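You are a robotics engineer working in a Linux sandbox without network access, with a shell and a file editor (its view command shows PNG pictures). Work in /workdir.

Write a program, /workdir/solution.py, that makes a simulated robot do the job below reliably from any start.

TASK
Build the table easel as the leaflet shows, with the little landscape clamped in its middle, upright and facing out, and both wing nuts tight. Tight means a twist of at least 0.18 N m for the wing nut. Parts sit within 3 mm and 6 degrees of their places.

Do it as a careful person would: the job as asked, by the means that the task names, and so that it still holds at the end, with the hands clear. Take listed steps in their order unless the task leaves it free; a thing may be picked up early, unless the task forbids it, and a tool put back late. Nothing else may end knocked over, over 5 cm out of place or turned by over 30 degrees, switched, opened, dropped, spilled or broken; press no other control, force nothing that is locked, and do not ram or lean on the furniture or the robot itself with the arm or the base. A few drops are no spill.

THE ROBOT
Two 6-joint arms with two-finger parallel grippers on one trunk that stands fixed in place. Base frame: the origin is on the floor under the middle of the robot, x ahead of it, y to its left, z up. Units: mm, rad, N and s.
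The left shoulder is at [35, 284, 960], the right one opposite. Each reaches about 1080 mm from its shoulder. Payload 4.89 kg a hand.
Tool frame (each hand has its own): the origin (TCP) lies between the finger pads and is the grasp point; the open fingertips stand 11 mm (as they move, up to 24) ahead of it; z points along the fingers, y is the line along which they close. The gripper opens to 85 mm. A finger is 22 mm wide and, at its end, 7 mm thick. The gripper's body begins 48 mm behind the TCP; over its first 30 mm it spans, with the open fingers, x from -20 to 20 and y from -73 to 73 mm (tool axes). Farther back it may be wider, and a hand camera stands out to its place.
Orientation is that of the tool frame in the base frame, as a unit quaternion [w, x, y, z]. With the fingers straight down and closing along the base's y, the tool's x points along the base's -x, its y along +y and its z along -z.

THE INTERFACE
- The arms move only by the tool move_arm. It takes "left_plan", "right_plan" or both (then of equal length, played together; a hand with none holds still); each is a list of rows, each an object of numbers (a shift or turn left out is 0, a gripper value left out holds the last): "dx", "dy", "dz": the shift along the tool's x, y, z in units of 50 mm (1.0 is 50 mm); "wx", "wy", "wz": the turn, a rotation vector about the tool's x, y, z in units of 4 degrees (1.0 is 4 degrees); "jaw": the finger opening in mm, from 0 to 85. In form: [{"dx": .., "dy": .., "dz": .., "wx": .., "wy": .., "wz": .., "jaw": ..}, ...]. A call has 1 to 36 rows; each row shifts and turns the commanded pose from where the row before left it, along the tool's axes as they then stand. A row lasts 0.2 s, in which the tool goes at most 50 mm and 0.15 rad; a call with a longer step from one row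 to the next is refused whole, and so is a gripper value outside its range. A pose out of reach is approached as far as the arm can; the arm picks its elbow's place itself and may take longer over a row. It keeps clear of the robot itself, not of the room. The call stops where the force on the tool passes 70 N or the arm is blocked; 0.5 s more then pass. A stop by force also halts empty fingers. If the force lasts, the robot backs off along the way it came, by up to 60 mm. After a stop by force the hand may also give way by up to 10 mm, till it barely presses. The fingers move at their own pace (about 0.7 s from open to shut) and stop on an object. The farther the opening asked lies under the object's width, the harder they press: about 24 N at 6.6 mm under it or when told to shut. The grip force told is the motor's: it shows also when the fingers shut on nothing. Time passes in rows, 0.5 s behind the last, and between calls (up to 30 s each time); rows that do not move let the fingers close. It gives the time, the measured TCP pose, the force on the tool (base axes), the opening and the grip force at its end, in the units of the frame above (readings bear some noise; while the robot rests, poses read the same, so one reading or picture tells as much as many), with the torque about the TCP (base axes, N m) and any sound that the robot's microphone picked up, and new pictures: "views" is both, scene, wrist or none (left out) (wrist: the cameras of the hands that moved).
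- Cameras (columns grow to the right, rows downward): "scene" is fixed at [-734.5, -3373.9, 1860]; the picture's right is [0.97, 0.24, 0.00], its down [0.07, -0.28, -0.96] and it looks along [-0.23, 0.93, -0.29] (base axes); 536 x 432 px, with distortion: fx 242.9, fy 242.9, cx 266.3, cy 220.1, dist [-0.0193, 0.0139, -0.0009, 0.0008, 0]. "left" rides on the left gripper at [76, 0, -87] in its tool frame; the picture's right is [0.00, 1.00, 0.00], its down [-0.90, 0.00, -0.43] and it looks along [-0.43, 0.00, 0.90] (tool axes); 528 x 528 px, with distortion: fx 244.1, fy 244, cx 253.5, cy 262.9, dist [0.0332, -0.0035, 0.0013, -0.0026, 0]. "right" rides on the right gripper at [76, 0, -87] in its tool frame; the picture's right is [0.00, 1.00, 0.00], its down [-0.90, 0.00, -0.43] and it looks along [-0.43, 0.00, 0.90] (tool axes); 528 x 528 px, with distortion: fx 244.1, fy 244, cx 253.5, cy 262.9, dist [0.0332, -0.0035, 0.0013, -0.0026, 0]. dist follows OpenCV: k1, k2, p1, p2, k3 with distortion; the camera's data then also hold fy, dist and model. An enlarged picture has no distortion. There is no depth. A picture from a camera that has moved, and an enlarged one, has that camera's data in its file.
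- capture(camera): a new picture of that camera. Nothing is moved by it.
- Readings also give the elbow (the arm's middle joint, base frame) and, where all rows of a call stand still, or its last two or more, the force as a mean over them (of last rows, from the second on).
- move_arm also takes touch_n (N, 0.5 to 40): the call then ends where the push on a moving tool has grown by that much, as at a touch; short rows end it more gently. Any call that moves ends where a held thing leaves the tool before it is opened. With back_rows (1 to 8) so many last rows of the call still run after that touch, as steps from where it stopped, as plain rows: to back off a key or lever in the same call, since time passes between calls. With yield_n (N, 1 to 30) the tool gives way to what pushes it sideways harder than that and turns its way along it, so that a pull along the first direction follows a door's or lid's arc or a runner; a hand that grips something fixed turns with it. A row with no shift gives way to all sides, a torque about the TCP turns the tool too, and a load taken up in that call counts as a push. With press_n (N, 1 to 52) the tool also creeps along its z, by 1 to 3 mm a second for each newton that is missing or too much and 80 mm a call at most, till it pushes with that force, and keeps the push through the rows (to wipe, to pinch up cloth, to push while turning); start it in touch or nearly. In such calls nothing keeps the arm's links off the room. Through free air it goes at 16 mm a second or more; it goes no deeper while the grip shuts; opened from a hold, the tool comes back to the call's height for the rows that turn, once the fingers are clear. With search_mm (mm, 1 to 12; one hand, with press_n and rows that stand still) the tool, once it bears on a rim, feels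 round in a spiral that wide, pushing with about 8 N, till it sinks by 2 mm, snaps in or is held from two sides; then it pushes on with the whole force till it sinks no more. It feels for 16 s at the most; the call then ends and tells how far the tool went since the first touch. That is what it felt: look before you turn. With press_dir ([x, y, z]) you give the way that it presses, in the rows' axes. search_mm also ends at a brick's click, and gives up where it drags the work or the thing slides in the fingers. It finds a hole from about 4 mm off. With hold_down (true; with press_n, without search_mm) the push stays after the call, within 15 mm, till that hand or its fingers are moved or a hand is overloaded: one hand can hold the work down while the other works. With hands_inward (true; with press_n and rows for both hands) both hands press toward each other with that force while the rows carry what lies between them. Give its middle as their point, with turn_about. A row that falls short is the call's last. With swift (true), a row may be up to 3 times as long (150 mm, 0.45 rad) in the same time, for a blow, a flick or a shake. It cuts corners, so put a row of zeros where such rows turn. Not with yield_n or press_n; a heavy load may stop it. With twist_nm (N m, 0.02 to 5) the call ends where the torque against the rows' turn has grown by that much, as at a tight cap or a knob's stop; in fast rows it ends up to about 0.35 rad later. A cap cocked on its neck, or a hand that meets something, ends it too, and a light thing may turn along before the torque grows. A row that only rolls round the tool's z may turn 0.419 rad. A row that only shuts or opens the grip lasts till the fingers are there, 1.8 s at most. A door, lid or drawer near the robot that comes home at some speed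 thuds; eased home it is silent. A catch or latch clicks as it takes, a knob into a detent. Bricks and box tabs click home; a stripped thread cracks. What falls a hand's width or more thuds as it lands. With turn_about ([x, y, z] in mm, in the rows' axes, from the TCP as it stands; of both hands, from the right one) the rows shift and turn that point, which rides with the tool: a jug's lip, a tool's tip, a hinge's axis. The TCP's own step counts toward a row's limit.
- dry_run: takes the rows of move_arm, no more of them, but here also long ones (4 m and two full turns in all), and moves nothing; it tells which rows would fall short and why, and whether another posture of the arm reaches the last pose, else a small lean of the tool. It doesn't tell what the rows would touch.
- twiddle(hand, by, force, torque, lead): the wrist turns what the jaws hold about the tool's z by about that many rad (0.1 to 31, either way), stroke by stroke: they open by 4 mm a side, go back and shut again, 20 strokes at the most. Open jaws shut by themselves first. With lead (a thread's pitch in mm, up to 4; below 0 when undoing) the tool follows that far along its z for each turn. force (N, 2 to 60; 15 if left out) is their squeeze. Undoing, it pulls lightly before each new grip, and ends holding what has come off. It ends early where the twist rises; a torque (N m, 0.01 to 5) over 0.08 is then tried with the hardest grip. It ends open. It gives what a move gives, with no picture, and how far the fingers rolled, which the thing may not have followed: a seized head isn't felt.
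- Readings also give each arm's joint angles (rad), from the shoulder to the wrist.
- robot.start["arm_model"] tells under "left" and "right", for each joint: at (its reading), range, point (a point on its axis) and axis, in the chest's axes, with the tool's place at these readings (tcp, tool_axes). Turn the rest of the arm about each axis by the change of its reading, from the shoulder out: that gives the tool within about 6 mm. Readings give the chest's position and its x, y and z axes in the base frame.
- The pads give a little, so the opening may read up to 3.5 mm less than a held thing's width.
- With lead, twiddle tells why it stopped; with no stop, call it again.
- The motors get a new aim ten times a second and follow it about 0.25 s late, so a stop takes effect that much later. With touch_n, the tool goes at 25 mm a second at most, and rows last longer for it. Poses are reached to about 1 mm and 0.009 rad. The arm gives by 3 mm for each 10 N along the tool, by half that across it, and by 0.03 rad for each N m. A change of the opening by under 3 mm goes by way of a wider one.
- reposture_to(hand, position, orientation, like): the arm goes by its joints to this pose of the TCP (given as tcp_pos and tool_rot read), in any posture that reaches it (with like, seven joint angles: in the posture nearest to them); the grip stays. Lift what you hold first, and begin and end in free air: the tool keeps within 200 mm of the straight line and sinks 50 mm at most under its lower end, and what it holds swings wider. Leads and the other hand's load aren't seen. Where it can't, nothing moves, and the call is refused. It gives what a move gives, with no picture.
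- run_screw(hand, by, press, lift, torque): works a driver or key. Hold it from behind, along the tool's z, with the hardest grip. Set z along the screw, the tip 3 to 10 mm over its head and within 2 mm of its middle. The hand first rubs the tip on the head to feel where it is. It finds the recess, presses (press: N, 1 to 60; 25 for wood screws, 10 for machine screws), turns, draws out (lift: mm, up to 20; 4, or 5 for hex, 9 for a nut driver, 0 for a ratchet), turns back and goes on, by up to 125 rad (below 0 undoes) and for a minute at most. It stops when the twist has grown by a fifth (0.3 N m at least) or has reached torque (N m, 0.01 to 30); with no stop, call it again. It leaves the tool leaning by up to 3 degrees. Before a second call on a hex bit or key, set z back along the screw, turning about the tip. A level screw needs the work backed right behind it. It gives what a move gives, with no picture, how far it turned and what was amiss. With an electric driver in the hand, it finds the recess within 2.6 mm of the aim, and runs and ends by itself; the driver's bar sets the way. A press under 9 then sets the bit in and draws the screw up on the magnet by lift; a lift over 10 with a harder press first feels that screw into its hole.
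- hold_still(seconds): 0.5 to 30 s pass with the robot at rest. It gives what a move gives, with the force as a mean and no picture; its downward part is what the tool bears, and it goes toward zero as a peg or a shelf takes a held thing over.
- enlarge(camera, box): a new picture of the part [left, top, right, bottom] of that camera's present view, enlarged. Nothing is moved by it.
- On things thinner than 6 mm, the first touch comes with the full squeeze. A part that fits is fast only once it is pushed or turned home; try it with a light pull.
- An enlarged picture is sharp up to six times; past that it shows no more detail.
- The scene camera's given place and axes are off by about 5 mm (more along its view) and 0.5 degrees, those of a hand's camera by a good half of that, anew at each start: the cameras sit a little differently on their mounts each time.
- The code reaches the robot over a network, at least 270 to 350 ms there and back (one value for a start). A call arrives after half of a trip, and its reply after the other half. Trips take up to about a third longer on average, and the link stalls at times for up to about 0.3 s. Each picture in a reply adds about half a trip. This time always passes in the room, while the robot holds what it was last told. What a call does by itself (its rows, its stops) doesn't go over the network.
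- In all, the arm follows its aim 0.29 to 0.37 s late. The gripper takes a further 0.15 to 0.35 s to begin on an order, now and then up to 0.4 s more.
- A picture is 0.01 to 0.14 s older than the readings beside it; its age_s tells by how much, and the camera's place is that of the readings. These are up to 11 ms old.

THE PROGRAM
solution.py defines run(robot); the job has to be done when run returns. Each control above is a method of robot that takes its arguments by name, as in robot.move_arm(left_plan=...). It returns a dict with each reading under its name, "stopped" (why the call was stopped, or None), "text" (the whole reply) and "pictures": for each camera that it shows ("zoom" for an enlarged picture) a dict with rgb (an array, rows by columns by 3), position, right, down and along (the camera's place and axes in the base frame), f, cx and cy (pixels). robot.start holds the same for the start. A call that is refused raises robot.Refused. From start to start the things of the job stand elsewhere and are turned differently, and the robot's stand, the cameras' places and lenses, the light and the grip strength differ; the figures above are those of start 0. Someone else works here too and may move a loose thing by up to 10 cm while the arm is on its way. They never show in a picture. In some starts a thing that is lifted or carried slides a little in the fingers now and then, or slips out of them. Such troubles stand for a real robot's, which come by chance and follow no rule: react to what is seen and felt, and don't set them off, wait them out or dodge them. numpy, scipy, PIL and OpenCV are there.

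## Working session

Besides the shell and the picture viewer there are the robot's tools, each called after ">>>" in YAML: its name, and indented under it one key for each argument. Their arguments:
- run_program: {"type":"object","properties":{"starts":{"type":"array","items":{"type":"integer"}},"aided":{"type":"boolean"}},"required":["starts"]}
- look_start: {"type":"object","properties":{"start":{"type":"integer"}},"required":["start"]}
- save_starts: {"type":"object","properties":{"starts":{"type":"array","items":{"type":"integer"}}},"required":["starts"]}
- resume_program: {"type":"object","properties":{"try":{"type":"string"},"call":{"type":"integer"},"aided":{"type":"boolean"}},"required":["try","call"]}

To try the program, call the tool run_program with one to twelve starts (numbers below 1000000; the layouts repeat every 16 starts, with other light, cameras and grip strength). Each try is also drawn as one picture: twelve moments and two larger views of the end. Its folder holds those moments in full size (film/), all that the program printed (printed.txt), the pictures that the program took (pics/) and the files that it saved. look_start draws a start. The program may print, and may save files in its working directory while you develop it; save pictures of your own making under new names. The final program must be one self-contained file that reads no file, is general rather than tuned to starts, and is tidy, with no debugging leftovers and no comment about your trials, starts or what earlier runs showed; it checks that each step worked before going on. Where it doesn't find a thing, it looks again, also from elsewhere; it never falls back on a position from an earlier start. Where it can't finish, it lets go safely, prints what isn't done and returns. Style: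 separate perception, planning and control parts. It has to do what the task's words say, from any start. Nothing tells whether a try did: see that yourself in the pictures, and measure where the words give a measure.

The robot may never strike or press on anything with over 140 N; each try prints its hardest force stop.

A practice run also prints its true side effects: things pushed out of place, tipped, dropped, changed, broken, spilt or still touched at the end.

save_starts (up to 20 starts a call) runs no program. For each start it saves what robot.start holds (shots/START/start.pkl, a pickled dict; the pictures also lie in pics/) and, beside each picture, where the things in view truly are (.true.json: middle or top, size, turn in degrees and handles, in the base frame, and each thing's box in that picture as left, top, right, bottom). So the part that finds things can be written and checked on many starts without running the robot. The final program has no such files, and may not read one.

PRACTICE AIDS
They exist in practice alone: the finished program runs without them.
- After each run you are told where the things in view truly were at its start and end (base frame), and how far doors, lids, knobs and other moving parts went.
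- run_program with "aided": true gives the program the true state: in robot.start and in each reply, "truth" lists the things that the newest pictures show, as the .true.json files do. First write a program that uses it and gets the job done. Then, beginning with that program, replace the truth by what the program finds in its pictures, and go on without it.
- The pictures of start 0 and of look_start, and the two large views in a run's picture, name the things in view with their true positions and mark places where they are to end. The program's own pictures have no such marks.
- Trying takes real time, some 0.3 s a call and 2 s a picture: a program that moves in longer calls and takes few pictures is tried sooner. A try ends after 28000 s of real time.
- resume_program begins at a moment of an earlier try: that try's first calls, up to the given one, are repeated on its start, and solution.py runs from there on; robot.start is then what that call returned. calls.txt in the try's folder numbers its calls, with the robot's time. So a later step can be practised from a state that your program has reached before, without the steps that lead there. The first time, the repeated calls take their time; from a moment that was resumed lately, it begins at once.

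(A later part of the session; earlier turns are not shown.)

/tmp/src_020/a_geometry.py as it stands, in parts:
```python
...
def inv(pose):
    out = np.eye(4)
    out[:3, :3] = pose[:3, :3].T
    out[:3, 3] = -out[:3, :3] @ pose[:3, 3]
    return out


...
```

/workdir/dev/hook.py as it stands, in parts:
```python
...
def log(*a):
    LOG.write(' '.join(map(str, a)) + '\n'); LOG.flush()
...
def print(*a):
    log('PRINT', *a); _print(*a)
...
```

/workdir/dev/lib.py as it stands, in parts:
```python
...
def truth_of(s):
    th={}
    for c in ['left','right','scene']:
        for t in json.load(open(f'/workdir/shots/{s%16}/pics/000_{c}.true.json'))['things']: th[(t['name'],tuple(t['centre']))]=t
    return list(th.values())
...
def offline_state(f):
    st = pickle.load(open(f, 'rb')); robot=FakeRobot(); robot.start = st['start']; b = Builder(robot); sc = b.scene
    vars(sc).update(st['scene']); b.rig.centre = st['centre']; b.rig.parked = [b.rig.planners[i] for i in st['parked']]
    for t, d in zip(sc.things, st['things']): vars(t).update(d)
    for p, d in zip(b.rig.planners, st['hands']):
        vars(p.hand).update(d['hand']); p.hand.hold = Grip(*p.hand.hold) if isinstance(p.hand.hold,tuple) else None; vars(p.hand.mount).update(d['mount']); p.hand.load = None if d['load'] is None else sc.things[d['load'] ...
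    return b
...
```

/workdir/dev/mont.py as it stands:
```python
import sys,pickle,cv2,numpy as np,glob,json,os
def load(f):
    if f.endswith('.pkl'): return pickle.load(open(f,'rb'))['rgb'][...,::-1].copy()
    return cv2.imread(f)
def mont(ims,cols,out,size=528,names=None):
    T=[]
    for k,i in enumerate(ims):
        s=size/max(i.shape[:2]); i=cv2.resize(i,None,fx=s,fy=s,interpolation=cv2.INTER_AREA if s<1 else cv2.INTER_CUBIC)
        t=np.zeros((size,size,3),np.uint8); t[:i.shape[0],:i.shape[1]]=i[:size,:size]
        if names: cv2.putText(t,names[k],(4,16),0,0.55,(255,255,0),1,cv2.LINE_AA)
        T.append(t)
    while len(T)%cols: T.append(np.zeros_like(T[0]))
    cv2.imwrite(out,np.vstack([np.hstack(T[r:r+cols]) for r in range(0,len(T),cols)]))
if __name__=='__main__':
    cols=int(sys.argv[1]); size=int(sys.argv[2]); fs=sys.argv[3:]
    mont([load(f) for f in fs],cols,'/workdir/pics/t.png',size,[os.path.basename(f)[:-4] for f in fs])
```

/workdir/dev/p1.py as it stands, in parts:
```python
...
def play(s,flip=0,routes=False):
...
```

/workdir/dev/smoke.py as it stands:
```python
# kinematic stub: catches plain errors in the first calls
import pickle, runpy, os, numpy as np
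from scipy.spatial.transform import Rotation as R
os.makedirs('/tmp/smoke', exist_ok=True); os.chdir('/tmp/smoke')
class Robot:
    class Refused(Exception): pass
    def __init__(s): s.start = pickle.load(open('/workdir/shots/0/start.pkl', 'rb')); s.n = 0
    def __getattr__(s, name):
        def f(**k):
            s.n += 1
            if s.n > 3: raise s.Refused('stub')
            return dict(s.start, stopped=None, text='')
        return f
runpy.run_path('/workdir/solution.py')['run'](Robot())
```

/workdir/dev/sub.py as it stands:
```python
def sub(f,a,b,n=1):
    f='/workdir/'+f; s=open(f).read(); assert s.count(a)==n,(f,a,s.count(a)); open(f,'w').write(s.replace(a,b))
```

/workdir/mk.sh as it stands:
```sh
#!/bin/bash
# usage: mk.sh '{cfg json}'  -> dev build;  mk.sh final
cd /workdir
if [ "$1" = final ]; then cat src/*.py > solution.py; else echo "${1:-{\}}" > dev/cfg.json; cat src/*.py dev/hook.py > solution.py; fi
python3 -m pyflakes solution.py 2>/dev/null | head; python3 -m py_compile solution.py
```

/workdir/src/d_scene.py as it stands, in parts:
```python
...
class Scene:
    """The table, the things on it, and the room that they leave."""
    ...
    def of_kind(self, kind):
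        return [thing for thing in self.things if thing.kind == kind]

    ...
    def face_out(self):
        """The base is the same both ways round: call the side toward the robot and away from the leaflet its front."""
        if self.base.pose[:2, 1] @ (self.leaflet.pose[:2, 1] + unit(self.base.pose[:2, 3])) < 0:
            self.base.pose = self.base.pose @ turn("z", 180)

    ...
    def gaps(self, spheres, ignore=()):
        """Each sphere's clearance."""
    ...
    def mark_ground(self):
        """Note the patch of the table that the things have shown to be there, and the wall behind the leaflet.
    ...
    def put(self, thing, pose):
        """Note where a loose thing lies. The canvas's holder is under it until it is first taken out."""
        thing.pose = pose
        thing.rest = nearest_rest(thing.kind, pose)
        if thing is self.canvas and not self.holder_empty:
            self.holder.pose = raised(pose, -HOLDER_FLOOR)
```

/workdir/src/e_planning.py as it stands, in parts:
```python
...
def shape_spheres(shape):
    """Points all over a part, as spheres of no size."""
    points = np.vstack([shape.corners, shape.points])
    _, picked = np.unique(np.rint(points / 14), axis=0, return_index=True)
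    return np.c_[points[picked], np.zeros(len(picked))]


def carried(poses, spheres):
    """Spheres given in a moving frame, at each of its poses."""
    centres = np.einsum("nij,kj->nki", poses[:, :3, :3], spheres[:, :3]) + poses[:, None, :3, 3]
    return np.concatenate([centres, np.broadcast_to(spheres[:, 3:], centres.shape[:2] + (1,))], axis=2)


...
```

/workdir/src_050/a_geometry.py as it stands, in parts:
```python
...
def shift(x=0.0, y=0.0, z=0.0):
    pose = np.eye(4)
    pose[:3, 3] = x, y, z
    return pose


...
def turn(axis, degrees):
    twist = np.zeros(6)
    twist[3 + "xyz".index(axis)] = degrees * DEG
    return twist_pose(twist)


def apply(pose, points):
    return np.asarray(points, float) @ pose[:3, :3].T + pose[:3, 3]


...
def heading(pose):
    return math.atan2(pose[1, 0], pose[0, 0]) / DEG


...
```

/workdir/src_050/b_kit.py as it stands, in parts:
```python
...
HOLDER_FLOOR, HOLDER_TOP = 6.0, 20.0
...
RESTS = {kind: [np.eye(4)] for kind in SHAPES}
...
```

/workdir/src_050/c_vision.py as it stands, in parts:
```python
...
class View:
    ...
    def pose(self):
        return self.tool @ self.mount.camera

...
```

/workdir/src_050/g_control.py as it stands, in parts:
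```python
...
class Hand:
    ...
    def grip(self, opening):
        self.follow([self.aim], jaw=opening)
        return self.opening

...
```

View /workdir/pics/t.png

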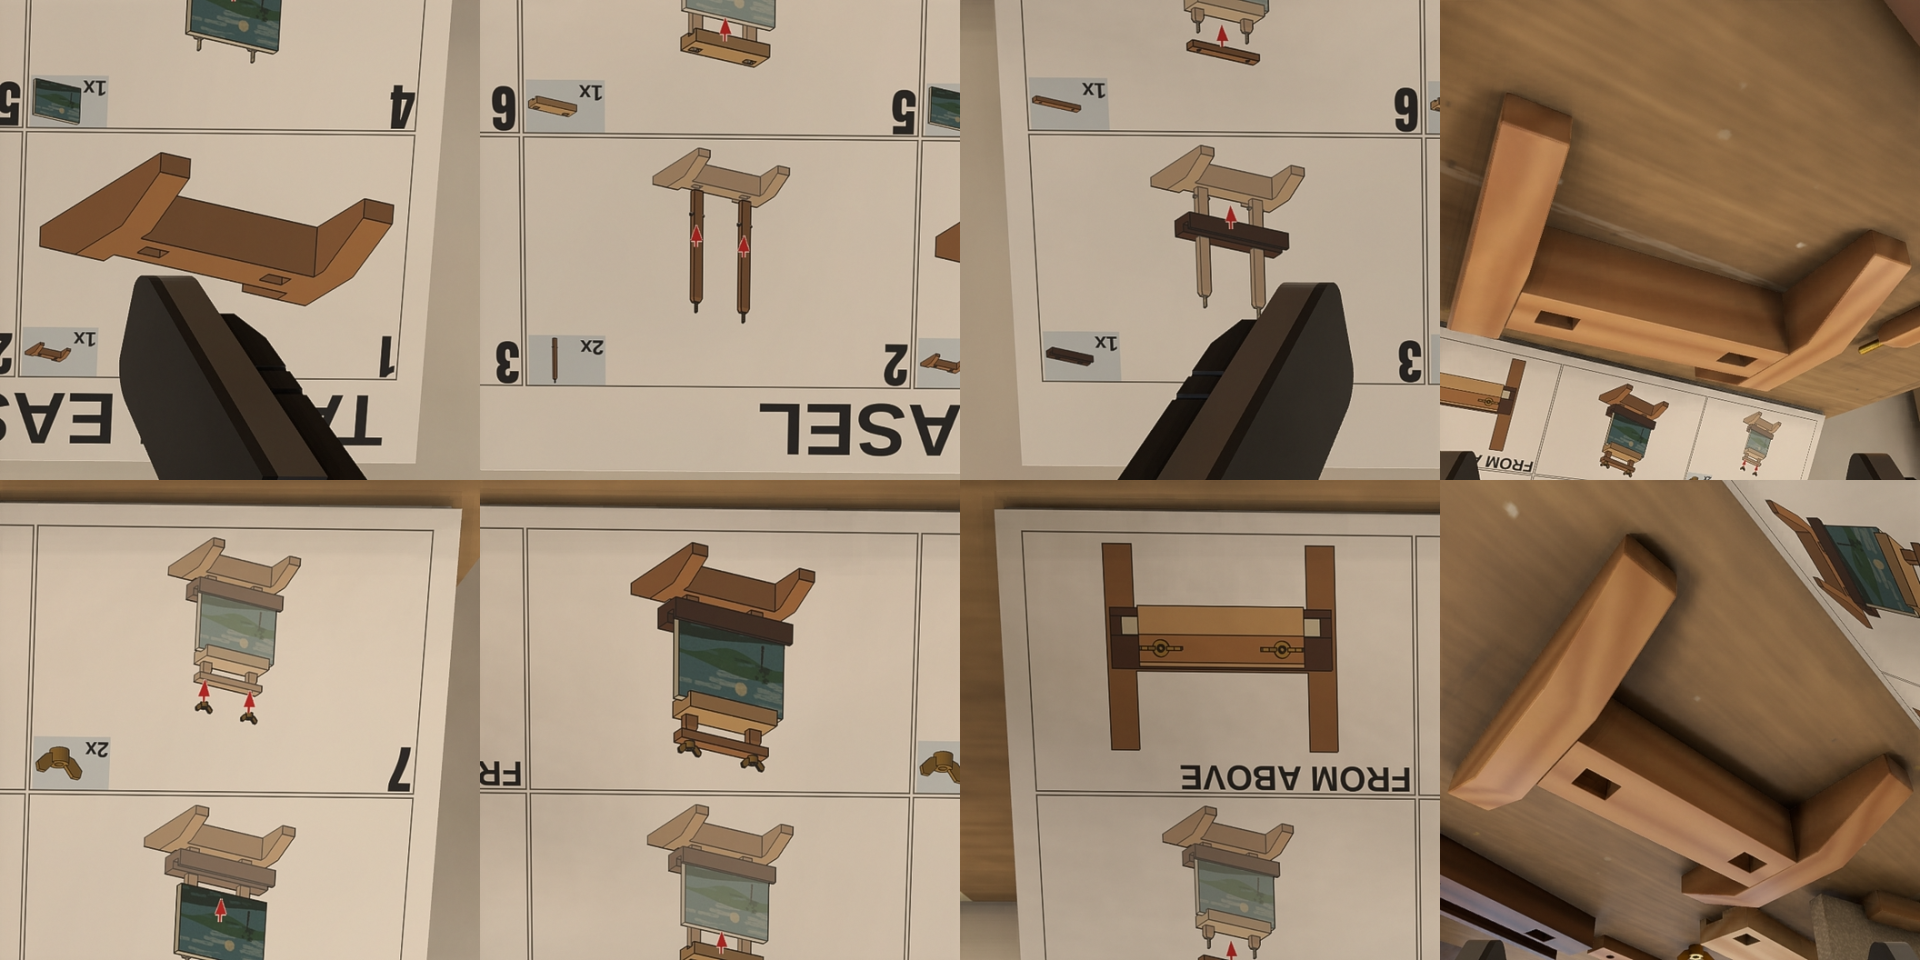

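```bash
cd /workdir/dev && ls && cat p1.py && cat > q4.py <<'EOF'
from lib import *
import re
# layouts in the frame of the fittings board, from run logs / shots
for s in range(16):
    T=truth_of(s); fb=[t for t in T if t['name']=='fittings board']
    if not fb: print(s,'no board',[t['name'] for t in T]); continue
    F=shift(*fb[0]['centre'][:2],0)@turn('z',fb[0]['yaw']); I=inv(F)
    print(s,'robot',I[:2,3].round(),round(heading(I)),' | '.join(f"{t['name'].split()[-1][:5]} {apply(I,t['centre'])[0]:.0f},{apply(I,t['centre'])[1]:.0f},{(t['yaw']-fb[0]['yaw']+180)%360-180:.0f}" for t in sorted(T,key=lambda t:t['name']) if t['name'].split()[-1] in ('base','upright','ledge','landscape','clamp','rail','leaflet') or t['name']=='wing nut'))
EOF
OMP_NUM_THREADS=1 python3 q4.py
```

```text
base.py
c1.py
c2.py
cfg.json
cnt.py
d1.py
d2.py
d3.py
d4.py
d5.py
d6.py
e1.py
e10.py
e11.py
e12.py
e13.py
e14.py
e15.py
e2.py
e3.py
e4.py
e5.py
e6.py
e7.py
e8.py
e9.py
hook.py
kin0.py
lib.py
m1.py
m2.py
m2lib.py
m3.py
m4.py
measure.py
mont.py
n1.py
n2.py
ortho_dbg.py
p1.py
p2.py
p3.py
p4.py
p5.py
p6.py
p7.py
pv.py
q1.py
q2.py
q3.py
q4.py
q5.py
q6.py
q7.py
q8.py
r1.py
r2.py
r3.py
r4.py
r5.py
r6.py
s1.py
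s2.py
s3.py
s4.py
s5.py
s6.py
s7.py
s8.py
s_leaf.py
shapes_dev.py
smoke.py
sub.py
t1.py
t2.py
t3.py
t4.py
tip.py
v1.py
w1.py
w2.py
x.py
exec(open('/workdir/dev/lib.py').read())
NAMES={'base':'easel base','upright':'easel upright','ledge':'dark easel ledge','canvas':'little landscape','clamp':'pale easel clamp','rail':'head rail','nut':'wing nut','leaflet':'leaflet'}
cal=pickle.load(open('/workdir/data/cal.pkl','rb'))
import os
def scene_of(s):
    f=f'/workdir/data/scene{s}.pkl'
    sc=Scene(1000,1000)
    if not os.path.exists(f):
        d,m,w,z=load_survey(s); m.correction=cal[s][0]; base=cal[s][1]; m.table_colour=table_colour(w,base[:3,3],720)
        sc.table=base[2,3]; sc.base.pose=base
        lost=sc.find([t for t in sc.things if t.kind!='holder'],w,base[:3,3],520); sc.map_clutter(w)
        print('lost',[t.kind for t in lost],'leaflet',sc.leaflet.pose[:3,3],heading(sc.leaflet.pose),'canvas',heading(sc.canvas.pose))
        pickle.dump((sc.table,[t.pose for t in sc.things],sc.clutter),open(f,'wb'))
    sc.table,poses,sc.clutter=pickle.load(open(f,'rb'))
    for t,p in zip(sc.things,poses): t.pose=p
    sc.mark_ground(); return sc
class R: pass
def rig(s,sc):
    r=R(); r.start=pickle.load(open(f'/workdir/shots/{s}/start.pkl','rb'))
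    hands=[Hand(r,'left'),Hand(r,'right')]; hands[1].calibrated=True
    return [Planner(hands[0],hands[1],sc),Planner(hands[1],hands[0],sc)]
def play(s,flip=0,routes=False):
        sc=scene_of(s); pl=rig(s,sc); ch=Chooser(sc,pl); t0=time.time(); sc.face_out()
        sc.base.pose=sc.base.pose@turn('z',flip); out=f'{s} {flip}: '; worst=999
        for p in pl: p.hand.joints=p.PARKED; p.hand.aim=p.arm.tool(p.PARKED)
        for kind in ORDER:
            for k in range(6):
                if not any(t.seat is None for t in sc.of_kind(kind)): break
                th,c=ch.next_carry(kind)
                if c is None:
                    out+=kind[:3].upper()+' NONE | '; th.seat=sc.open_seats(kind)[0]; th.pose=sc.base.pose@th.seat; continue
                tool=th.pose@c.grip.pose; p=c.planner
                out+='%s %s %.1f t%.0f%s| '%(kind[:3],p.hand.side[0],c.cost,pose_slant(tool),' RELAY' if c.seat is None else '')
                p.hand.calibrated=True
                goal=c.goal if c.seat is None else sc.base.pose@c.seat
                for q in (p.arm.solve(tool),p.arm.solve(goal@c.grip.pose)):
                    worst=min(worst,sphere_gaps(p.arm.spheres(q)[None],p.other.arm.spheres(p.PARKED)[None])[0])
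                if routes:
                    t1=time.time(); p.other.joints=p.PARKED; p.other.aim=p.other.arm.tool(p.PARKED)
                    if p.route(tool@shift(z=-STANDOFF),round(c.grip.opening)) is None: out+='NOROUTE1 '
                    p.hand.aim=raised(tool,LIFT); p.hand.joints=p.arm.solve(p.hand.aim); th.pose=None
                    g=raised(goal,LIFT) if c.seat is None else goal@entry_stages(kind,c.seat)[0]
                    p.hand.load,p.hand.hold,p.hand.opening=th,c.grip,c.grip.width; r=p.route(g@c.grip.pose); p.hand.load,p.hand.opening=None,c.grip.opening
                    if r is None: out+='NOROUTE2 '
                    if time.time()-t1>6: out+='(%.0fs) '%(time.time()-t1)
                    p.hand.aim=ch.retreat(p,th,goal@c.grip.pose,c.grip.opening)[1]; p.hand.joints=p.arm.solve(p.hand.aim)
                sc.holder_empty|=th is sc.canvas
                th.pose,th.seat=goal,c.seat
                if kind=='canvas' and c.seat is not None:
                    o=p.view_poses(th.middle,(300,380,460),(35,50),heading(th.pose)+np.array([-125,-90,-55,55,90,125])); o=sorted(o,key=lambda o:p.travel(o[1])); out+='[face %d %s] '%(len(o),o and p.route(o[0][0]) is not None)
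        print(out,'other %.0f'%worst,round(time.time()-t0),flush=True)
if __name__=='__main__':
  for s in map(int,sys.argv[2:]): play(s,routes='r' in sys.argv[1],flip=180*('f' in sys.argv[1]))
0 robot [-913. -339.] 45 ledge -465,8,15 | base -450,180,5 | uprig -612,120,-4 | uprig -694,76,1 | rail -257,-1,-6 | leafl -450,451,-2 | lands -228,245,-11 | clamp -235,118,2 | nut -91,110,102 | nut -136,160,91
1 no board ['easel base', 'easel upright', 'easel upright', 'dark easel ledge', 'little landscape', 'pale easel clamp', 'head rail', 'wing nut', 'wing nut', 'leaflet', 'brass thumb nut']
2 robot [-913. -289.] 90 ledge -424,49,-6 | base -446,208,1 | uprig -586,85,1 | uprig -684,120,5 | rail -243,15,-112 | lands -233,252,4 | clamp -238,135,0 | nut -159,5,-100 | nut -123,182,42
3 robot [-963. -289.] 90 ledge -471,52,-10 | base -451,252,-176 | uprig -622,117,0 | uprig -699,75,3 | rail -268,22,176 | lands -186,258,18 | clamp -222,148,-3 | nut -165,-41,170 | nut -258,82,-148
4 no board ['easel base', 'easel upright', 'easel upright', 'dark easel ledge', 'little landscape', 'pale easel clamp', 'head rail', 'wing nut', 'wing nut', 'leaflet']
5 robot [-913. -339.] 45 ledge -439,-2,-11 | base -452,185,4 | uprig -607,67,3 | uprig -699,168,5 | rail -197,27,-14 | leafl -454,492,-2 | lands -190,240,-11 | clamp -235,134,-5 | nut -102,102,32 | nut -149,-40,29
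6 robot [-913. -339.] 45 ledge -471,25,-7 | base -448,187,-4 | uprig -615,102,-2 | uprig -690,161,-5 | rail -240,5,-171 | lands -216,250,19 | clamp -231,98,1 | nut -395,-60,47 | nut -85,59,21
7 robot [-913. -339.] 45 ledge -535,-54,0 | base -456,172,-6 | uprig -612,141,0 | uprig -695,183,-6 | rail -301,32,-96 | lands -225,260,1 | clamp -185,146,-16 | nut -511,45,4 | nut -204,48,17
8 robot [-963. -339.] 90 ledge -455,-14,-162 | base -457,185,-1 | uprig -596,109,0 | uprig -666,142,-9 | rail -200,38,-9 | lands -244,239,1 | clamp -239,135,177 | nut -143,-23,108 | nut -243,-37,-146
9 robot [-913. -339.] 45 ledge -453,-28,3 | base -455,168,76 | uprig -609,93,3 | uprig -668,113,1 | rail -207,59,-2 | leafl -419,403,0 | lands -187,257,5 | clamp -180,145,171 | nut -178,-57,-9 | nut -305,-25,156
10 no board ['easel base', 'easel upright', 'easel upright', 'dark easel ledge', 'little landscape', 'pale easel clamp', 'head rail', 'wing nut', 'wing nut', 'leaflet', 'brass thumb nut', 'brass thumb nut']
11 robot [-913. -289.] 90 ledge -473,-44,2 | base -467,160,2 | uprig -617,112,1 | uprig -681,171,1 | rail -199,28,-14 | lands -292,307,10 | clamp -197,169,14 | nut -318,30,-109 | nut -180,-58,-126
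12 robot [-913. -339.] 45 ledge -434,16,5 | base -467,187,4 | uprig -615,133,1 | uprig -676,206,-1 | rail -218,44,3 | leafl -424,465,-2 | lands -213,312,-3 | clamp -194,168,-3 | nut -177,-37,-88 | nut -288,231,7
13 robot [-913. -339.] 45 ledge -414,-14,4 | base -445,194,77 | uprig -605,146,2 | uprig -697,74,-1 | rail -214,16,-4 | leafl -466,452,5 | lands -200,281,12 | clamp -214,129,-1 | nut -214,-42,-113 | nut -122,-69,18
14 robot [-963. -239.] 90 ledge -357,23,0 | base -455,186,-166 | uprig -616,131,0 | uprig -668,76,-1 | rail -229,309,-172 | lands -228,245,0 | clamp -176,126,-26 | nut -300,-51,-168 | nut -196,-56,25
15 robot [-963. -289.] 90 ledge -434,-6,21 | base -463,187,0 | uprig -610,126,2 | uprig -686,113,3 | rail -211,-52,169 | lands -201,279,9 | clamp -248,168,-26 | nut -221,46,31 | nut -124,137,-13
```

```bash
cd /workdir/dev && for f in p2 p3 p4 p5 p6 p7; do echo "== $f $(wc -l < $f.py)"; head -c 420 $f.py; echo; done
```

```text
== p2 19
import sys; A=sys.argv[1:]; sys.argv=sys.argv[:1]
exec(open('/workdir/dev/p1.py').read())
def parts(P,joints,opening,ignore):
    poses, trunk, forearm, wrist = P.arm.forward(joints)
    hand = carried(poses, hand_spheres(opening)); moving = np.hstack([hand, wrist, forearm])
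    return dict(scene=P.scene.gaps(moving,ignore).min(),stand=(P.STAND.clearance(moving[..., :3]) - moving[..., 3]).min(),mast=sphere_gaps(np.hs
== p3 22
exec(open('/workdir/dev/p1.py').read().split("if __name__")[0])
rng=np.random.default_rng(1)
for s in map(int,sys.argv[2:]):
    sc=scene_of(s); pl=rig(s,sc); ch=Chooser(sc,pl); sc.face_out()
    for p in pl: p.hand.joints=p.PARKED; p.hand.aim=p.arm.tool(p.PARKED)
    for kind in ORDER:
        if kind in sys.argv[1]:
          th=sc.of_kind(kind)[0]; seat=sc.open_seats(kind)[0]; ways=ch.mountings(th,seat); home=th.p
== p4 16
exec(open('/workdir/dev/p1.py').read().split("if __name__")[0])
rng=np.random.default_rng(1)
for s in map(int,sys.argv[1:]):
    sc=scene_of(s); pl=rig(s,sc); ch=Chooser(sc,pl); sc.face_out(); sc.holder_empty=True
    for p in pl: p.hand.joints=p.PARKED; p.hand.aim=p.arm.tool(p.PARKED)
    for kind in ORDER[:-1]:
        for th in sc.of_kind(kind): th.seat=sc.open_seats(kind)[0]; th.pose=sc.base.pose@th.seat
    th=s
== p5 32
from m1 import *
def tips(rest,drag):
    "closed fingertips pressing on points of the nut"
    out=[]; top=apply(rest,SHAPES['nut'].corners)
    pts=[apply(rest,p) for p in ((0,0,5.5),(13,0,12),(-13,0,12))]
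    for p,yaw,tilt,roll in itertools.product(pts,range(0,360,30),(15,30,45,58),(0,180)):
        z=top[np.linalg.norm(top[:,:2]-p[:2],axis=1)<8,2].max()
        pose=shift(p[0],p[1],z)@turn('z',yaw)@POINTING_DOWN
== p6 20
from m1 import *
rng=np.random.default_rng(int(sys.argv[1])); marks=[]
for run in sys.argv[2:]:
    fs=sorted(glob.glob(f'/workdir/runs/{run}/state_*.pkl'),key=lambda f:int(f.split('_')[-1][:-4])); b=offline_state(fs[-2]); sc=b.scene; ch=b.chooser
    if sc.wall is None:
        s0=offline_state(fs[0]).scene; s0.mark_ground(); sc.wall=s0.wall
    th=next(t for t in sc.of_kind('nut') if t.seat is None); base=sc.base; 
== p7 12
# survey moves with a kinematic stub, on all stored starts
exec(open('/workdir/dev/lib.py').read())
class R: pass
def travel(self,joints,step,jaw=None):
    self.joints=joints[-1]; self.aim=self.tool=self.arm.tool(joints[-1]); return True
Hand.travel=travel; Hand.picture=lambda s:None
table_height=lambda v,t:724.0
for s in range(16):
    r=R(); r.start=pickle.load(open(f'/workdir/shots/{s}/start.pkl','rb')); b=Builde
```

```bash
cd /workdir/dev && cat > p8.py <<'EOF'
# random layouts through the planner
src=open('/workdir/dev/p1.py').read().split("if __name__")[0]; exec(src)
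ref=offline_state('/workdir/runs/051_start227/state_26.pkl').scene
F0=shift(289,-963,0)@turn('z',-90)
clut=apply(inv(F0),np.c_[ref.clutter.data,0*ref.clutter.data[:,0]])
upyaw=heading(inv(F0)@ref.of_kind('upright')[0].pose@inv(RESTS['upright'][0]))
def layout(seed):
    r=np.random.default_rng(seed); U=r.uniform
    head=r.choice([45,90]); xy=(-913,-339) if head==45 and r.random()<.7 else (r.choice([-913,-963]),r.choice([-239,-289,-339]) if head==90 else r.choice([-339,-289]))
    F=inv(shift(*xy,0)@turn('z',head))
    def yaw(s,flip,anyp): 
        u=r.random(); return U(0,360) if u<anyp else U(-s,s)+180*(u<anyp+flip)
    D={'leaflet':lambda:(U(-470,-415),U(400,495),U(-12,8)),'base':lambda:(U(-470,-440),U(160,255),yaw(7,.15,.4)),
       'upright':lambda:(r.choice([-610,-685])+U(-20,20),U(65,200),upyaw+U(-9,9)),'ledge':lambda:(U(-535,-355),U(-55,55),yaw(22,.2,0)),
       'canvas':lambda:(U(-295,-185),U(235,315),yaw(20,FLIPC,0)),'clamp':lambda:(U(-250,-175),U(95,170),yaw(26,.2,.1)),
       'rail':lambda:(U(-305,-195),U(-55,60),yaw(15,.2,.3)),'nut':lambda:(U(-520,-80),U(-70,240),U(0,360))}
    while True:
        sc=Scene(1000,1000); sc.table=720.; sc.clutter=cKDTree(apply(F,clut)[:,:2]); desc={}
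        for kind in D:
            for t in sc.of_kind(kind):
                for _ in range(60):
                    x,y,a=D[kind](); p=F@shift(x,y,720)@turn('z',a)@(shift(z=HOLDER_FLOOR) if kind=='canvas' else RESTS[kind][0])
                    pts=carried(p[None],shape_spheres(t.shape)); pts[...,2]=np.minimum(pts[...,2],727); cl,sc.clutter=sc.clutter,None
                    g=sc.gaps(pts,['table']).min(); sc.clutter=cl
                    if g>GAP+(18 if kind=='canvas' else 0): sc.put(t,p); desc[kind]=(round(x),round(y),round(a)); break
        if all(t.pose is not None for t in sc.things): break
    sc.mark_ground(); print('#',seed,head,tuple(map(int,xy)),'base',desc['base'],'leaf',desc['leaflet'],end=' '); return sc
GAP=20; FLIPC=0.1
if __name__=='__main__':
    if sys.argv[1]=='gaps':
        for s in range(14):
            sc=scene_of(s); sc.clutter=None; sc.wall=None; o=[]
            for t in sc.things:
                if t.kind in('canvas',): continue
                pts=carried(t.pose[None],shape_spheres(t.shape)); o.append(round(sc.gaps(pts,['table',t,sc.canvas]).min()))
            print(s,o)
    else:
        scene_of=layout; _rig=rig; rig=lambda s,sc:_rig(0,sc)
        for seed in range(int(sys.argv[1]),int(sys.argv[2])): play(seed,routes=True)
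EOF
export OMP_NUM_THREADS=1; python3 p8.py gaps; (timeout 550 python3 p8.py 0 100 > /tmp/p8a.txt 2>&1 &) ; timeout 550 python3 p8.py 100 200 > /tmp/p8b.txt 2>&1; cat /tmp/p8a.txt /tmp/p8b.txt | wc -l; cat /tmp/p8a.txt /tmp/p8b.txt | grep -E "NONE|NOROUTE|Error|False" | cut -c1-420
```

```text
0 [29, 47, 63, 31, 21, 26, 36, 48, 19, 35]
1 [32, 29, 44, 28, 31, 29, 30, 44, 59, 56]
2 [24, 38, 25, 31, 16, 20, 28, 68, 62, 35]
3 [20, 44, 22, 28, 25, 27, 32, 52, 35, 36]
4 [18, 18, 19, 23, 14, 34, 42, 48, 88, 42]
5 [30, 53, 720, 46, 32, 20, 42, 62, 56, 35]
6 [39, 29, 40, 28, 38, 44, 54, 34, 41, 65]
7 [34, 35, 36, 35, 35, 39, 31, 57, 66, 37]
8 [23, 47, 24, 27, 40, 21, 23, 29, 63, 33]
9 [17, 24, 18, 23, 41, 43, 29, 35, 41, 721]
10 [21, 36, 64, 50, 22, 37, 36, 43, 30, 67]
11 [37, 35, 35, 31, 67, 36, 31, 42, 34, 61]
12 [32, 24, 26, 42, 32, 43, 32, 39, 64, 24]
13 [36, 64, 32, 24, 71, 21, 30, 68, 38, 58]
83
# 2 90 (-913, -239) base (-461, 195, -5) leaf (-463, 458, -9) 2 0: upr r 6.8 t45| upr r 9.3 t45 RELAY| upr r 7.6 t65| led r 10.9 t40 RELAY| led r 6.1 t0| can r 2.4 t0| [face 21 True] cla r 0.7 t0| rai r 2.5 t30| nut r 0.0 t0| NUT NONE |  other 350 10
# 4 90 (-963, -339) base (-442, 177, 3) leaf (-416, 408, 0) 4 0: upr r 1.2 t45| upr r 3.8 t45| led r 8.3 t0| can r 2.4 t0| [face 23 True] cla r 5.0 t0| rai r 0.0 t0| nut r 0.0 t0| NUT NONE |  other 403 6
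# 8 90 (-913, -239) base (-463, 163, 187) leaf (-426, 480, -3) 8 0: upr r 1.1 t45| upr r 4.2 t52| led r 14.9 t40 RELAY| led r 8.4 t0| can r 2.5 t0| [face 20 True] cla r 0.6 t0| rai r 2.5 t30| nut r 1.1 t0| nut l 20.5 t50 RELAY| NOROUTE1 nut l 2.1 t0 RELAY| nut r 2.1 t0|  other 45 16
# 9 45 (-913, -339) base (-443, 242, -7) leaf (-437, 474, 2) AttributeError: 'NoneType' object has no attribute 'cos'
TypeError: loop of ufunc does not support argument 0 of type NoneType which has no callable cos method
# 109 90 (-963, -239) base (-464, 174, 181) leaf (-429, 432, 0) 109 0: upr r 1.2 t45| upr r 6.7 t52| led r 10.1 t40 RELAY| led r 6.6 t0| can r 2.4 t0| [face 17 True] cla r 0.6 t0| rai r 0.4 t0| nut r 1.0 t12 RELAY| nut r 0.0 t0| NUT NONE |  other 349 9
# 110 90 (-963, -289) base (-444, 167, -6) leaf (-431, 448, -7) 110 0: upr r 1.2 t52| upr r 7.9 t45 RELAY| upr r 6.7 t65| led r 9.2 t40 RELAY| led r 5.4 t0| can r 2.4 t0| [face 23 True] cla r 0.6 t0| rai r 0.3 t0| nut r 2.8 t25 RELAY| nut r 0.0 t0| NUT NONE |  other 349 10
# 111 45 (-913, -339) base (-467, 236, -4) leaf (-442, 463, 3) 111 0: upr r 0.8 t35| upr r 0.8 t35| led r 5.4 t0| can r 9.6 t30 RELAY| can r 2.4 t0| [face 18 True] cla r 0.6 t0| rai r 0.0 t0| nut r 0.5 t0| NUT NONE |  other 241 10
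# 130 90 (-913, -289) base (-456, 161, 183) leaf (-453, 439, 3) 130 0: upr r 1.6 t45| upr r 13.0 t58| led r 10.6 t40 RELAY| led r 5.4 t0| can r 2.4 t0| [face 23 True] cla r 0.6 t0| rai r 0.0 t0| nut r 9.1 t25 RELAY| nut r 0.0 t0| NUT NONE |  other 332 10
# 144 45 (-913, -339) base (-465, 178, 175) leaf (-454, 409, -6) 144 0: upr r 1.7 t25| upr l 7.7 t45| led r 5.4 t0| can r 5.3 t15| [face 18 True] cla r 2.1 t0| rai r 0.0 t0| nut l 0.0 t0| NUT NONE |  other 245 10
```

```bash
cd /workdir/dev && cat > q1.py <<'EOF'
import sys; A=sys.argv[1:]
exec(open('/workdir/dev/p8.py').read().split("\nif __name__")[0])
for s in map(int,A):
    sc=layout(s); sc.face_out()
    print([ (inv(sc.base.pose)@t.pose)[:2,3].round() for t in sc.of_kind('nut')])
EOF
export OMP_NUM_THREADS=1; python3 q1.py 2 4 8 9 109 110 111 130 144; tail -20 /tmp/p8a.txt | cut -c1-200
```

```text
# 2 90 (-913, -239) base (-461, 195, -5) leaf (-463, 458, -9) [array([ -25., -253.]), array([339., -98.])]
# 4 90 (-963, -339) base (-442, 177, 3) leaf (-416, 408, 0) [array([ 322., -160.]), array([36., 60.])]
# 8 90 (-913, -239) base (-463, 163, 187) leaf (-426, 480, -3) [array([ -79., -190.]), array([ 246., -180.])]
# 9 45 (-913, -339) base (-443, 242, -7) leaf (-437, 474, 2) [array([ 162., -121.]), array([ 228., -136.])]
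# 109 90 (-963, -239) base (-464, 174, 181) leaf (-429, 432, 0) [array([  11., -238.]), array([338., -80.])]
# 110 90 (-963, -289) base (-444, 167, -6) leaf (-431, 448, -7) [array([349., -78.]), array([ 13., -62.])]
# 111 45 (-913, -339) base (-467, 236, -4) leaf (-442, 463, 3) [array([ 200., -123.]), array([ 48., -66.])]
# 130 90 (-913, -289) base (-456, 161, 183) leaf (-453, 439, 3) [array([-5., 55.]), array([ -40., -134.])]
# 144 45 (-913, -339) base (-465, 178, 175) leaf (-454, 409, -6) [array([  19., -234.]), array([-41.,  47.])]
# 5 90 (-963, -239) base (-444, 182, 5) leaf (-442, 427, -11) 5 0: upr r 0.0 t45| upr r 2.4 t52| led r 10.8 t40 RELAY| led r 6.7 t0| can r 2.4 t0| [face 16 True] cla r 0.6 t0| rai r 0.3 t0| nut r 3.9 
# 6 45 (-913, -339) base (-466, 165, -7) leaf (-450, 436, 8) 6 0: upr r 3.4 t25| upr r 1.7 t25| led r 5.4 t0| can l 7.9 t30 RELAY| can l 2.4 t0| [face 24 True] cla r 0.6 t0| rai r 0.0 t0| nut r 0.2 t0
# 7 90 (-963, -339) base (-469, 190, -6) leaf (-442, 447, 6) 7 0: upr r 3.4 t45| upr r 3.9 t52| led r 7.2 t0| can r 2.4 t0| [face 29 True] cla r 1.6 t0| rai r 0.2 t0| nut r 0.0 t0| nut r 2.1 t0|  othe
# 8 90 (-913, -239) base (-463, 163, 187) leaf (-426, 480, -3) 8 0: upr r 1.1 t45| upr r 4.2 t52| led r 14.9 t40 RELAY| led r 8.4 t0| can r 2.5 t0| [face 20 True] cla r 0.6 t0| rai r 2.5 t30| nut r 1.
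# 9 45 (-913, -339) base (-443, 242, -7) leaf (-437, 474, 2) AttributeError: 'NoneType' object has no attribute 'cos'

The above exception was the direct cause of the following exception:

Traceback (most recent call last):
  File "/workdir/dev/p8.py", line 39, in <module>
    for seed in range(int(sys.argv[1]),int(sys.argv[2])): play(seed,routes=True)
                                                          ~~~~^^^^^^^^^^^^^^^^^^
  File "<string>", line 37, in play
  File "/workdir/src/e_planning.py", line 98, in spheres
    poses, *links = self.forward(joints)
                    ~~~~~~~~~~~~^^^^^^^^
  File "/workdir/src/e_planning.py", line 73, in forward
    out = np.hstack([np.cos(q[0]), np.sin(self.side * q[0]), 0 * q[0]])
                     ~~~~~~^^^^^^
TypeError: loop of ufunc does not support argument 0 of type NoneType which has no callable cos method
```

```bash
cd /workdir/dev && cat > q2.py <<'EOF'
import glob,re,json,numpy as np
for f in sorted(glob.glob('/workdir/runs/0[345]*/log.txt')):
    run=f.split('/')[-2]; L=open(f).read().split('\n')
    if any('DROPPING' in l for l in L): continue
    base=None; grip=None
    for i,l in enumerate(L):
        m=re.search(r'truth base (\[.*?\]) yaw (\S+)',l)
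        if m: base=(np.array(json.loads(m.group(1))),float(m.group(2)))
        m=re.search(r'#\d+ t(\d+) move_arm .*\[0\.0\] tcp \[(.*?)\]',l)
        if m: grip=(int(m.group(1)),np.array(m.group(2).replace('-',' -').split(),float))
        if l.startswith('PRINT') and 'slipped' in l:
            c=[x for x in L[:i] if re.search(r'#\d+ t\d+',x)][-1]; m=re.search(r'#\d+ t(\d+) .* tcp \[(.*?)\]',c)
            p=np.array(m.group(2).replace('-',' -').split(),float)
            print(run,l.split()[2],'dt',int(m.group(1))-grip[0],'moved',(p-grip[1]).round(),'from base',base and np.linalg.norm((p-base[0])[:2]).round(), re.findall(r'row \d+',c))
EOF
python3 q2.py
```

```text
031_start11 upright dt 6 moved [ 27. -66.  76.] from base None ['row 12']
031_start11 upright dt 4 moved [22. 26. 41.] from base 187.0 []
033_start3 ledge dt 7 moved [  0.   1. 184.] from base 198.0 ['row 8']
034_start121 ledge dt 5 moved [  1.  -0. 200.] from base 217.0 ['row 9']
034_start121 canvas dt 11 moved [-319.   10.  212.] from base 131.0 ['row 29']
036_start130 ledge dt 20 moved [ 70. 222. 111.] from base 224.0 ['row 36']
040_start109 nut dt 6 moved [-154.  211.   40.] from base 233.0 ['row 13']
040_start110 rail dt 5 moved [ -2.  20. 105.] from base 239.0 ['row 9']
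040_start115 upright dt 6 moved [ 85. -36.  89.] from base None ['row 10']
041_start116 ledge dt 3 moved [-1.  0. 40.] from base 214.0 ['row 5']
041_start116 ledge dt 3 moved [ 0.  2. 40.] from base 213.0 ['row 5']
041_start120 ledge dt 64 moved [196.  79. 367.] from base 87.0 ['row 16']
045_start1005 rail dt 5 moved [ 14.  65. 111.] from base 205.0 ['row 7']
045_start1005 rail dt 2 moved [ 0.  0. 40.] from base 256.0 ['row 5']
045_start1005 rail dt 2 moved [-0.  0. 40.] from base 256.0 []
045_start1005 nut dt 13 moved [-151.  413.  165.] from base 179.0 ['row 8']
045_start1012 upright dt 4 moved [ 61. -16.  61.] from base 212.0 ['row 10']
045_start1012 canvas dt 11 moved [-347.  170.  118.] from base 213.0 ['row 36']
045_start157 upright dt 5 moved [ 34. -19.  84.] from base None ['row 10']
045_start164 clamp dt 2 moved [-1. -1. 40.] from base 282.0 ['row 5']
049_start194 ledge dt 5 moved [  3. -18. 295.] from base 162.0 ['row 14']
050_start208 canvas dt 2 moved [ 0. -0. 40.] from base 249.0 []
050_start208 clamp dt 2 moved [-0. -1. 40.] from base 225.0 ['row 5']
050_start208 rail dt 3 moved [ 0. -1. 40.] from base 267.0 ['row 5']
050_start208 nut dt 8 moved [ 65. -44. 306.] from base 158.0 ['row 28']
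050_start212 nut dt 8 moved [ 78. 169. 182.] from base 214.0 ['row 21']
050_start212 nut dt 5 moved [ 30.  -8. 168.] from base 207.0 ['row 11']
050_start217 upright dt 5 moved [ 33. -20.  94.] from base 194.0 ['row 10']
050_start219 upright dt 16 moved [160.  24. 147.] from base 190.0 ['row 22']
051_start209 upright dt 4 moved [ 0.  0. 40.] from base 176.0 ['row 1']
051_start220 nut dt 11 moved [-374.  167.   90.] from base 224.0 ['row 36']
051_start221 nut dt 10 moved [-16. 273. 252.] from base 141.0 ['row 35']
051_start221 nut dt 18 moved [-188.  401.  135.] from base 203.0 ['row 36']
051_start223 upright dt 3 moved [-1. -1. 40.] from base 176.0 ['row 1']
051_start223 upright dt 6 moved [123. -59. 189.] from base 173.0 ['row 15']
051_start223 rail dt 2 moved [ 0.  0. 39.] from base 347.0 []
051_start223 rail dt 5 moved [49.  1. 79.] from base 308.0 ['row 9']
051_start223 nut dt 13 moved [171. 134. 238.] from base 193.0 ['row 9']
051_start224 rail dt 2 moved [ 1.  1. 38.] from base 261.0 []
051_start224 nut dt 6 moved [-157.  -65.   38.] from base 303.0 []
051_start225 rail dt 2 moved [ 1.  0. 40.] from base 257.0 ['row 5']
051_start225 rail dt 2 moved [-1. -1. 39.] from base 256.0 []
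051_start225 rail dt 2 moved [ 1.  1. 40.] from base 151.0 ['row 5']
051_start228 ledge dt 3 moved [ 0. -0. 39.] from base 188.0 ['row 5']
051_start228 nut dt 5 moved [ 81.  47. 118.] from base 228.0 ['row 10']
051_start230 nut dt 7 moved [ 79. -37. 308.] from base 110.0 ['row 18']
```

```bash
cd /workdir/dev && python3 - <<'EOF'
from sub import sub
sub('dev/p1.py',"tool=th.pose@c.grip.pose;","tool=th.pose@c.grip.tip@c.grip.pose;")
sub('dev/p8.py',"if g>GAP+","if kind=='nut' and (np.abs((inv(sc.base.pose)@p)[:2,3])<(120,106)).all(): continue\n                    if g>GAP+")
EOF
export OMP_NUM_THREADS=1; (timeout 560 python3 p8.py 9 100 > /tmp/p8a.txt 2>&1 &) ; timeout 560 python3 p8.py 200 300 > /tmp/p8b.txt 2>&1; cat /tmp/p8a.txt /tmp/p8b.txt | wc -l; cat /tmp/p8a.txt /tmp/p8b.txt | grep -E "NONE|NOROUTE|Error|False" | cut -c1-420; head -1 /tmp/p8a.txt
```

```text
120
# 18 90 (-913, -239) base (-466, 190, 6) leaf (-455, 408, 7) 18 0: upr r 4.5 t45| upr r 10.0 t45 RELAY| upr r 8.1 t65| led r 26.7 t40 RELAY| led l 10.3 t0 RELAY| led r 7.3 t0| can r 2.4 t0| [face 19 True] cla r 0.6 t0| rai r 2.3 t15| nut r 4.4 t25 RELAY| nut r 0.0 t0| NUT NONE |  other 68 13
TypeError: 'NoneType' object is not subscriptable
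# 215 90 (-963, -239) base (-468, 203, 5) leaf (-415, 481, -2) 215 0: upr r 0.1 t45| upr r 5.2 t45| led r 8.8 t40 RELAY| led r 5.4 t0| can r 2.4 t0| [face 18 True] cla r 1.8 t0| rai r 0.8 t0| nut r 0.0 t0| nut l 11.9 t12 RELAY| NOROUTE1 nut r 5.0 t0|  other 42 11
# 238 90 (-913, -239) base (-457, 199, 359) leaf (-418, 456, 5) 238 0: upr r 4.5 t45| upr r 9.0 t45 RELAY| upr r 7.6 t65| LED NONE | can r 2.4 t0| [face 21 True] cla r 0.6 t0| rai r 2.1 t15| nut r 0.5 t0| nut r 2.6 t0|  other 343 8
# 9 45 (-913, -339) base (-443, 242, -7) leaf (-437, 474, 2) 9 0: upr r 0.8 t35| upr r 1.7 t25| led r 5.4 t0| can r 6.4 t24 RELAY| can r 2.4 t0| [face 18 True] cla r 0.6 t0| rai r 0.8 t0| nut r 2.1 t0| nut r 3.0 t0|  other 253 9
```

```bash
cat /tmp/p8a.txt /tmp/p8b.txt | grep -B22 "TypeError" | cut -c1-220 | tail -22; cat /tmp/p8a.txt /tmp/p8b.txt | grep -oE "\([0-9]+s\)" | sort | uniq -c
```

```text
# 47 45 (-963, -339) base (-464, 241, 176) leaf (-464, 492, -6) 47 0: upr r 1.7 t35| upr r 0.8 t35| led r 5.4 t0| can r 6.3 t24 RELAY| can r 2.4 t0| [face 18 True] cla r 2.1 t0| rai r 1.4 t15| nut r 2.2 t0| nut r 8.5 t25
# 48 45 (-913, -339) base (-444, 216, 184) leaf (-442, 466, 1) 48 0: upr r 0.0 t45| upr r 0.8 t35| led r 5.4 t0| can l 11.0 t30 RELAY| can l 2.4 t0| [face 21 True] cla r 0.6 t0| rai r 0.0 t0| nut r 0.6 t0| nut r 1.0 t0| 
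# 49 45 (-913, -339) base (-470, 234, 0) leaf (-448, 459, 1) 49 0: upr r 0.8 t35| upr r 4.5 t25| led r 5.4 t0| can r 8.1 t15 RELAY| can r 2.4 t0| [face 18 True] cla r 0.6 t0| rai r 0.0 t0| nut r 0.9 t0| nut r 1.6 t0|  ot
# 50 90 (-963, -339) base (-451, 166, -1) leaf (-440, 492, -7) 50 0: upr r 1.3 t52| upr r 6.8 t52| led l 10.1 t20 RELAY| led r 5.4 t0| can r 2.4 t0| [face 24 True] cla r 0.6 t0| rai r 0.0 t0| nut r 1.2 t12 RELAY| nut r 0
# 51 45 (-913, -339) base (-448, 198, -4) leaf (-456, 421, 4) 51 0: upr r 0.8 t35| upr r 1.7 t25| led r 5.4 t0| can r 5.3 t15| [face 18 True] cla r 1.5 t0| rai r 0.0 t0| nut r 0.5 t0| nut r 0.7 t0|  other 244 8
# 52 90 (-963, -239) base (-464, 186, -2) leaf (-441, 401, -1) 52 0: upr r 2.7 t52| upr r 8.3 t45 RELAY| upr r 8.2 t58| led r 18.0 t40 RELAY| led r 10.6 t0| can r 2.4 t0| [face 19 True] cla r 0.6 t0| rai r 0.4 t0| nut r 
# 53 90 (-913, -339) base (-450, 238, 7) leaf (-452, 489, -10) 53 0: upr r 0.9 t45| upr r 2.0 t52| led r 6.8 t0| can r 2.4 t0| [face 26 True] cla r 0.6 t0| rai r 0.0 t0| nut r 0.0 t0| nut r 0.1 t0|  other 420 6
# 54 45 (-913, -339) base (-442, 205, -5) leaf (-466, 455, -10) 54 0: upr r 1.7 t25| upr l 4.5 t52| led l 5.4 t0| can r 8.1 t15 RELAY| can r 2.4 t0| [face 18 True] cla r 0.6 t0| rai r 0.0 t0| nut l 0.0 t0| nut r 0.3 t0| 
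# 55 90 (-963, -339) base (-455, 192, -6) leaf (-458, 422, -2) 55 0: upr r 2.6 t45| upr r 3.5 t52| led r 8.7 t20 RELAY| led r 5.4 t0| can r 2.4 t0| [face 27 True] cla r 0.6 t0| rai r 0.0 t0| nut r 0.0 t0| nut r 4.6 t25 R
# 56 45 (-913, -339) base (-463, 218, 212) leaf (-416, 469, -1) 56 0: upr r 0.0 t45| upr r 5.0 t25| led r 5.4 t0| can r 4.5 t15 RELAY| can r 2.4 t0| [face 19 True] cla r 0.6 t0| rai r 0.5 t0| nut r 1.1 t0| nut l 3.0 t0| 
# 57 45 (-913, -339) base (-465, 201, -3) leaf (-424, 432, -4) 57 0: upr r 0.0 t45| upr r 6.4 t25| led r 5.4 t0| can r 6.9 t15| [face 18 True] cla r 0.6 t0| rai r 1.8 t0| nut r 0.5 t0| nut r 0.7 t0|  other 245 8
# 58 90 (-913, -289) base (-466, 189, 190) leaf (-457, 420, 5) 58 0: upr r 1.2 t52| upr r 5.3 t35 RELAY| upr r 4.1 t52| led l 10.1 t0 RELAY| led r 5.4 t0| can r 2.4 t0| [face 22 True] cla r 0.6 t0| rai r 2.5 t30| nut r 0
# 59 90 (-963, -339) base (-465, 161, -6) leaf (-464, 436, -8) 59 0: upr r 3.5 t45| upr r 12.7 t52| led r 7.4 t0| can r 2.4 t0| [face 27 True] cla r 0.6 t0| rai r 0.0 t0| nut r 1.0 t0| nut r 5.2 t12 RELAY| nut r 1.4 t0| 
# 60 45 (-913, -339) base (-453, 252, -1) leaf (-467, 494, 5) Traceback (most recent call last):
  File "/workdir/dev/p8.py", line 40, in <module>
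    for seed in range(int(sys.argv[1]),int(sys.argv[2])): play(seed,routes=True)
                                                          ~~~~^^^^^^^^^^^^^^^^^^
  File "<string>", line 40, in play
  File "/workdir/src/e_planning.py", line 218, in route
    starts = self.exits(self.hand.aim, room) or [(0, self.hand.joints[None])]
                                                     ~~~~~~~~~~~~~~~~^^^^^^
TypeError: 'NoneType' object is not subscriptable
```

```bash
cd /workdir && ./mk.sh '{}' && OMP_NUM_THREADS=1 python3 dev/smoke.py | tail -1; df -h /workdir | tail -1; du -sh runs
```

```text
calls 3 cpu 0 real 0
/dev/vda        252G  7.3G   74G   9% /
5.6G	runs
```

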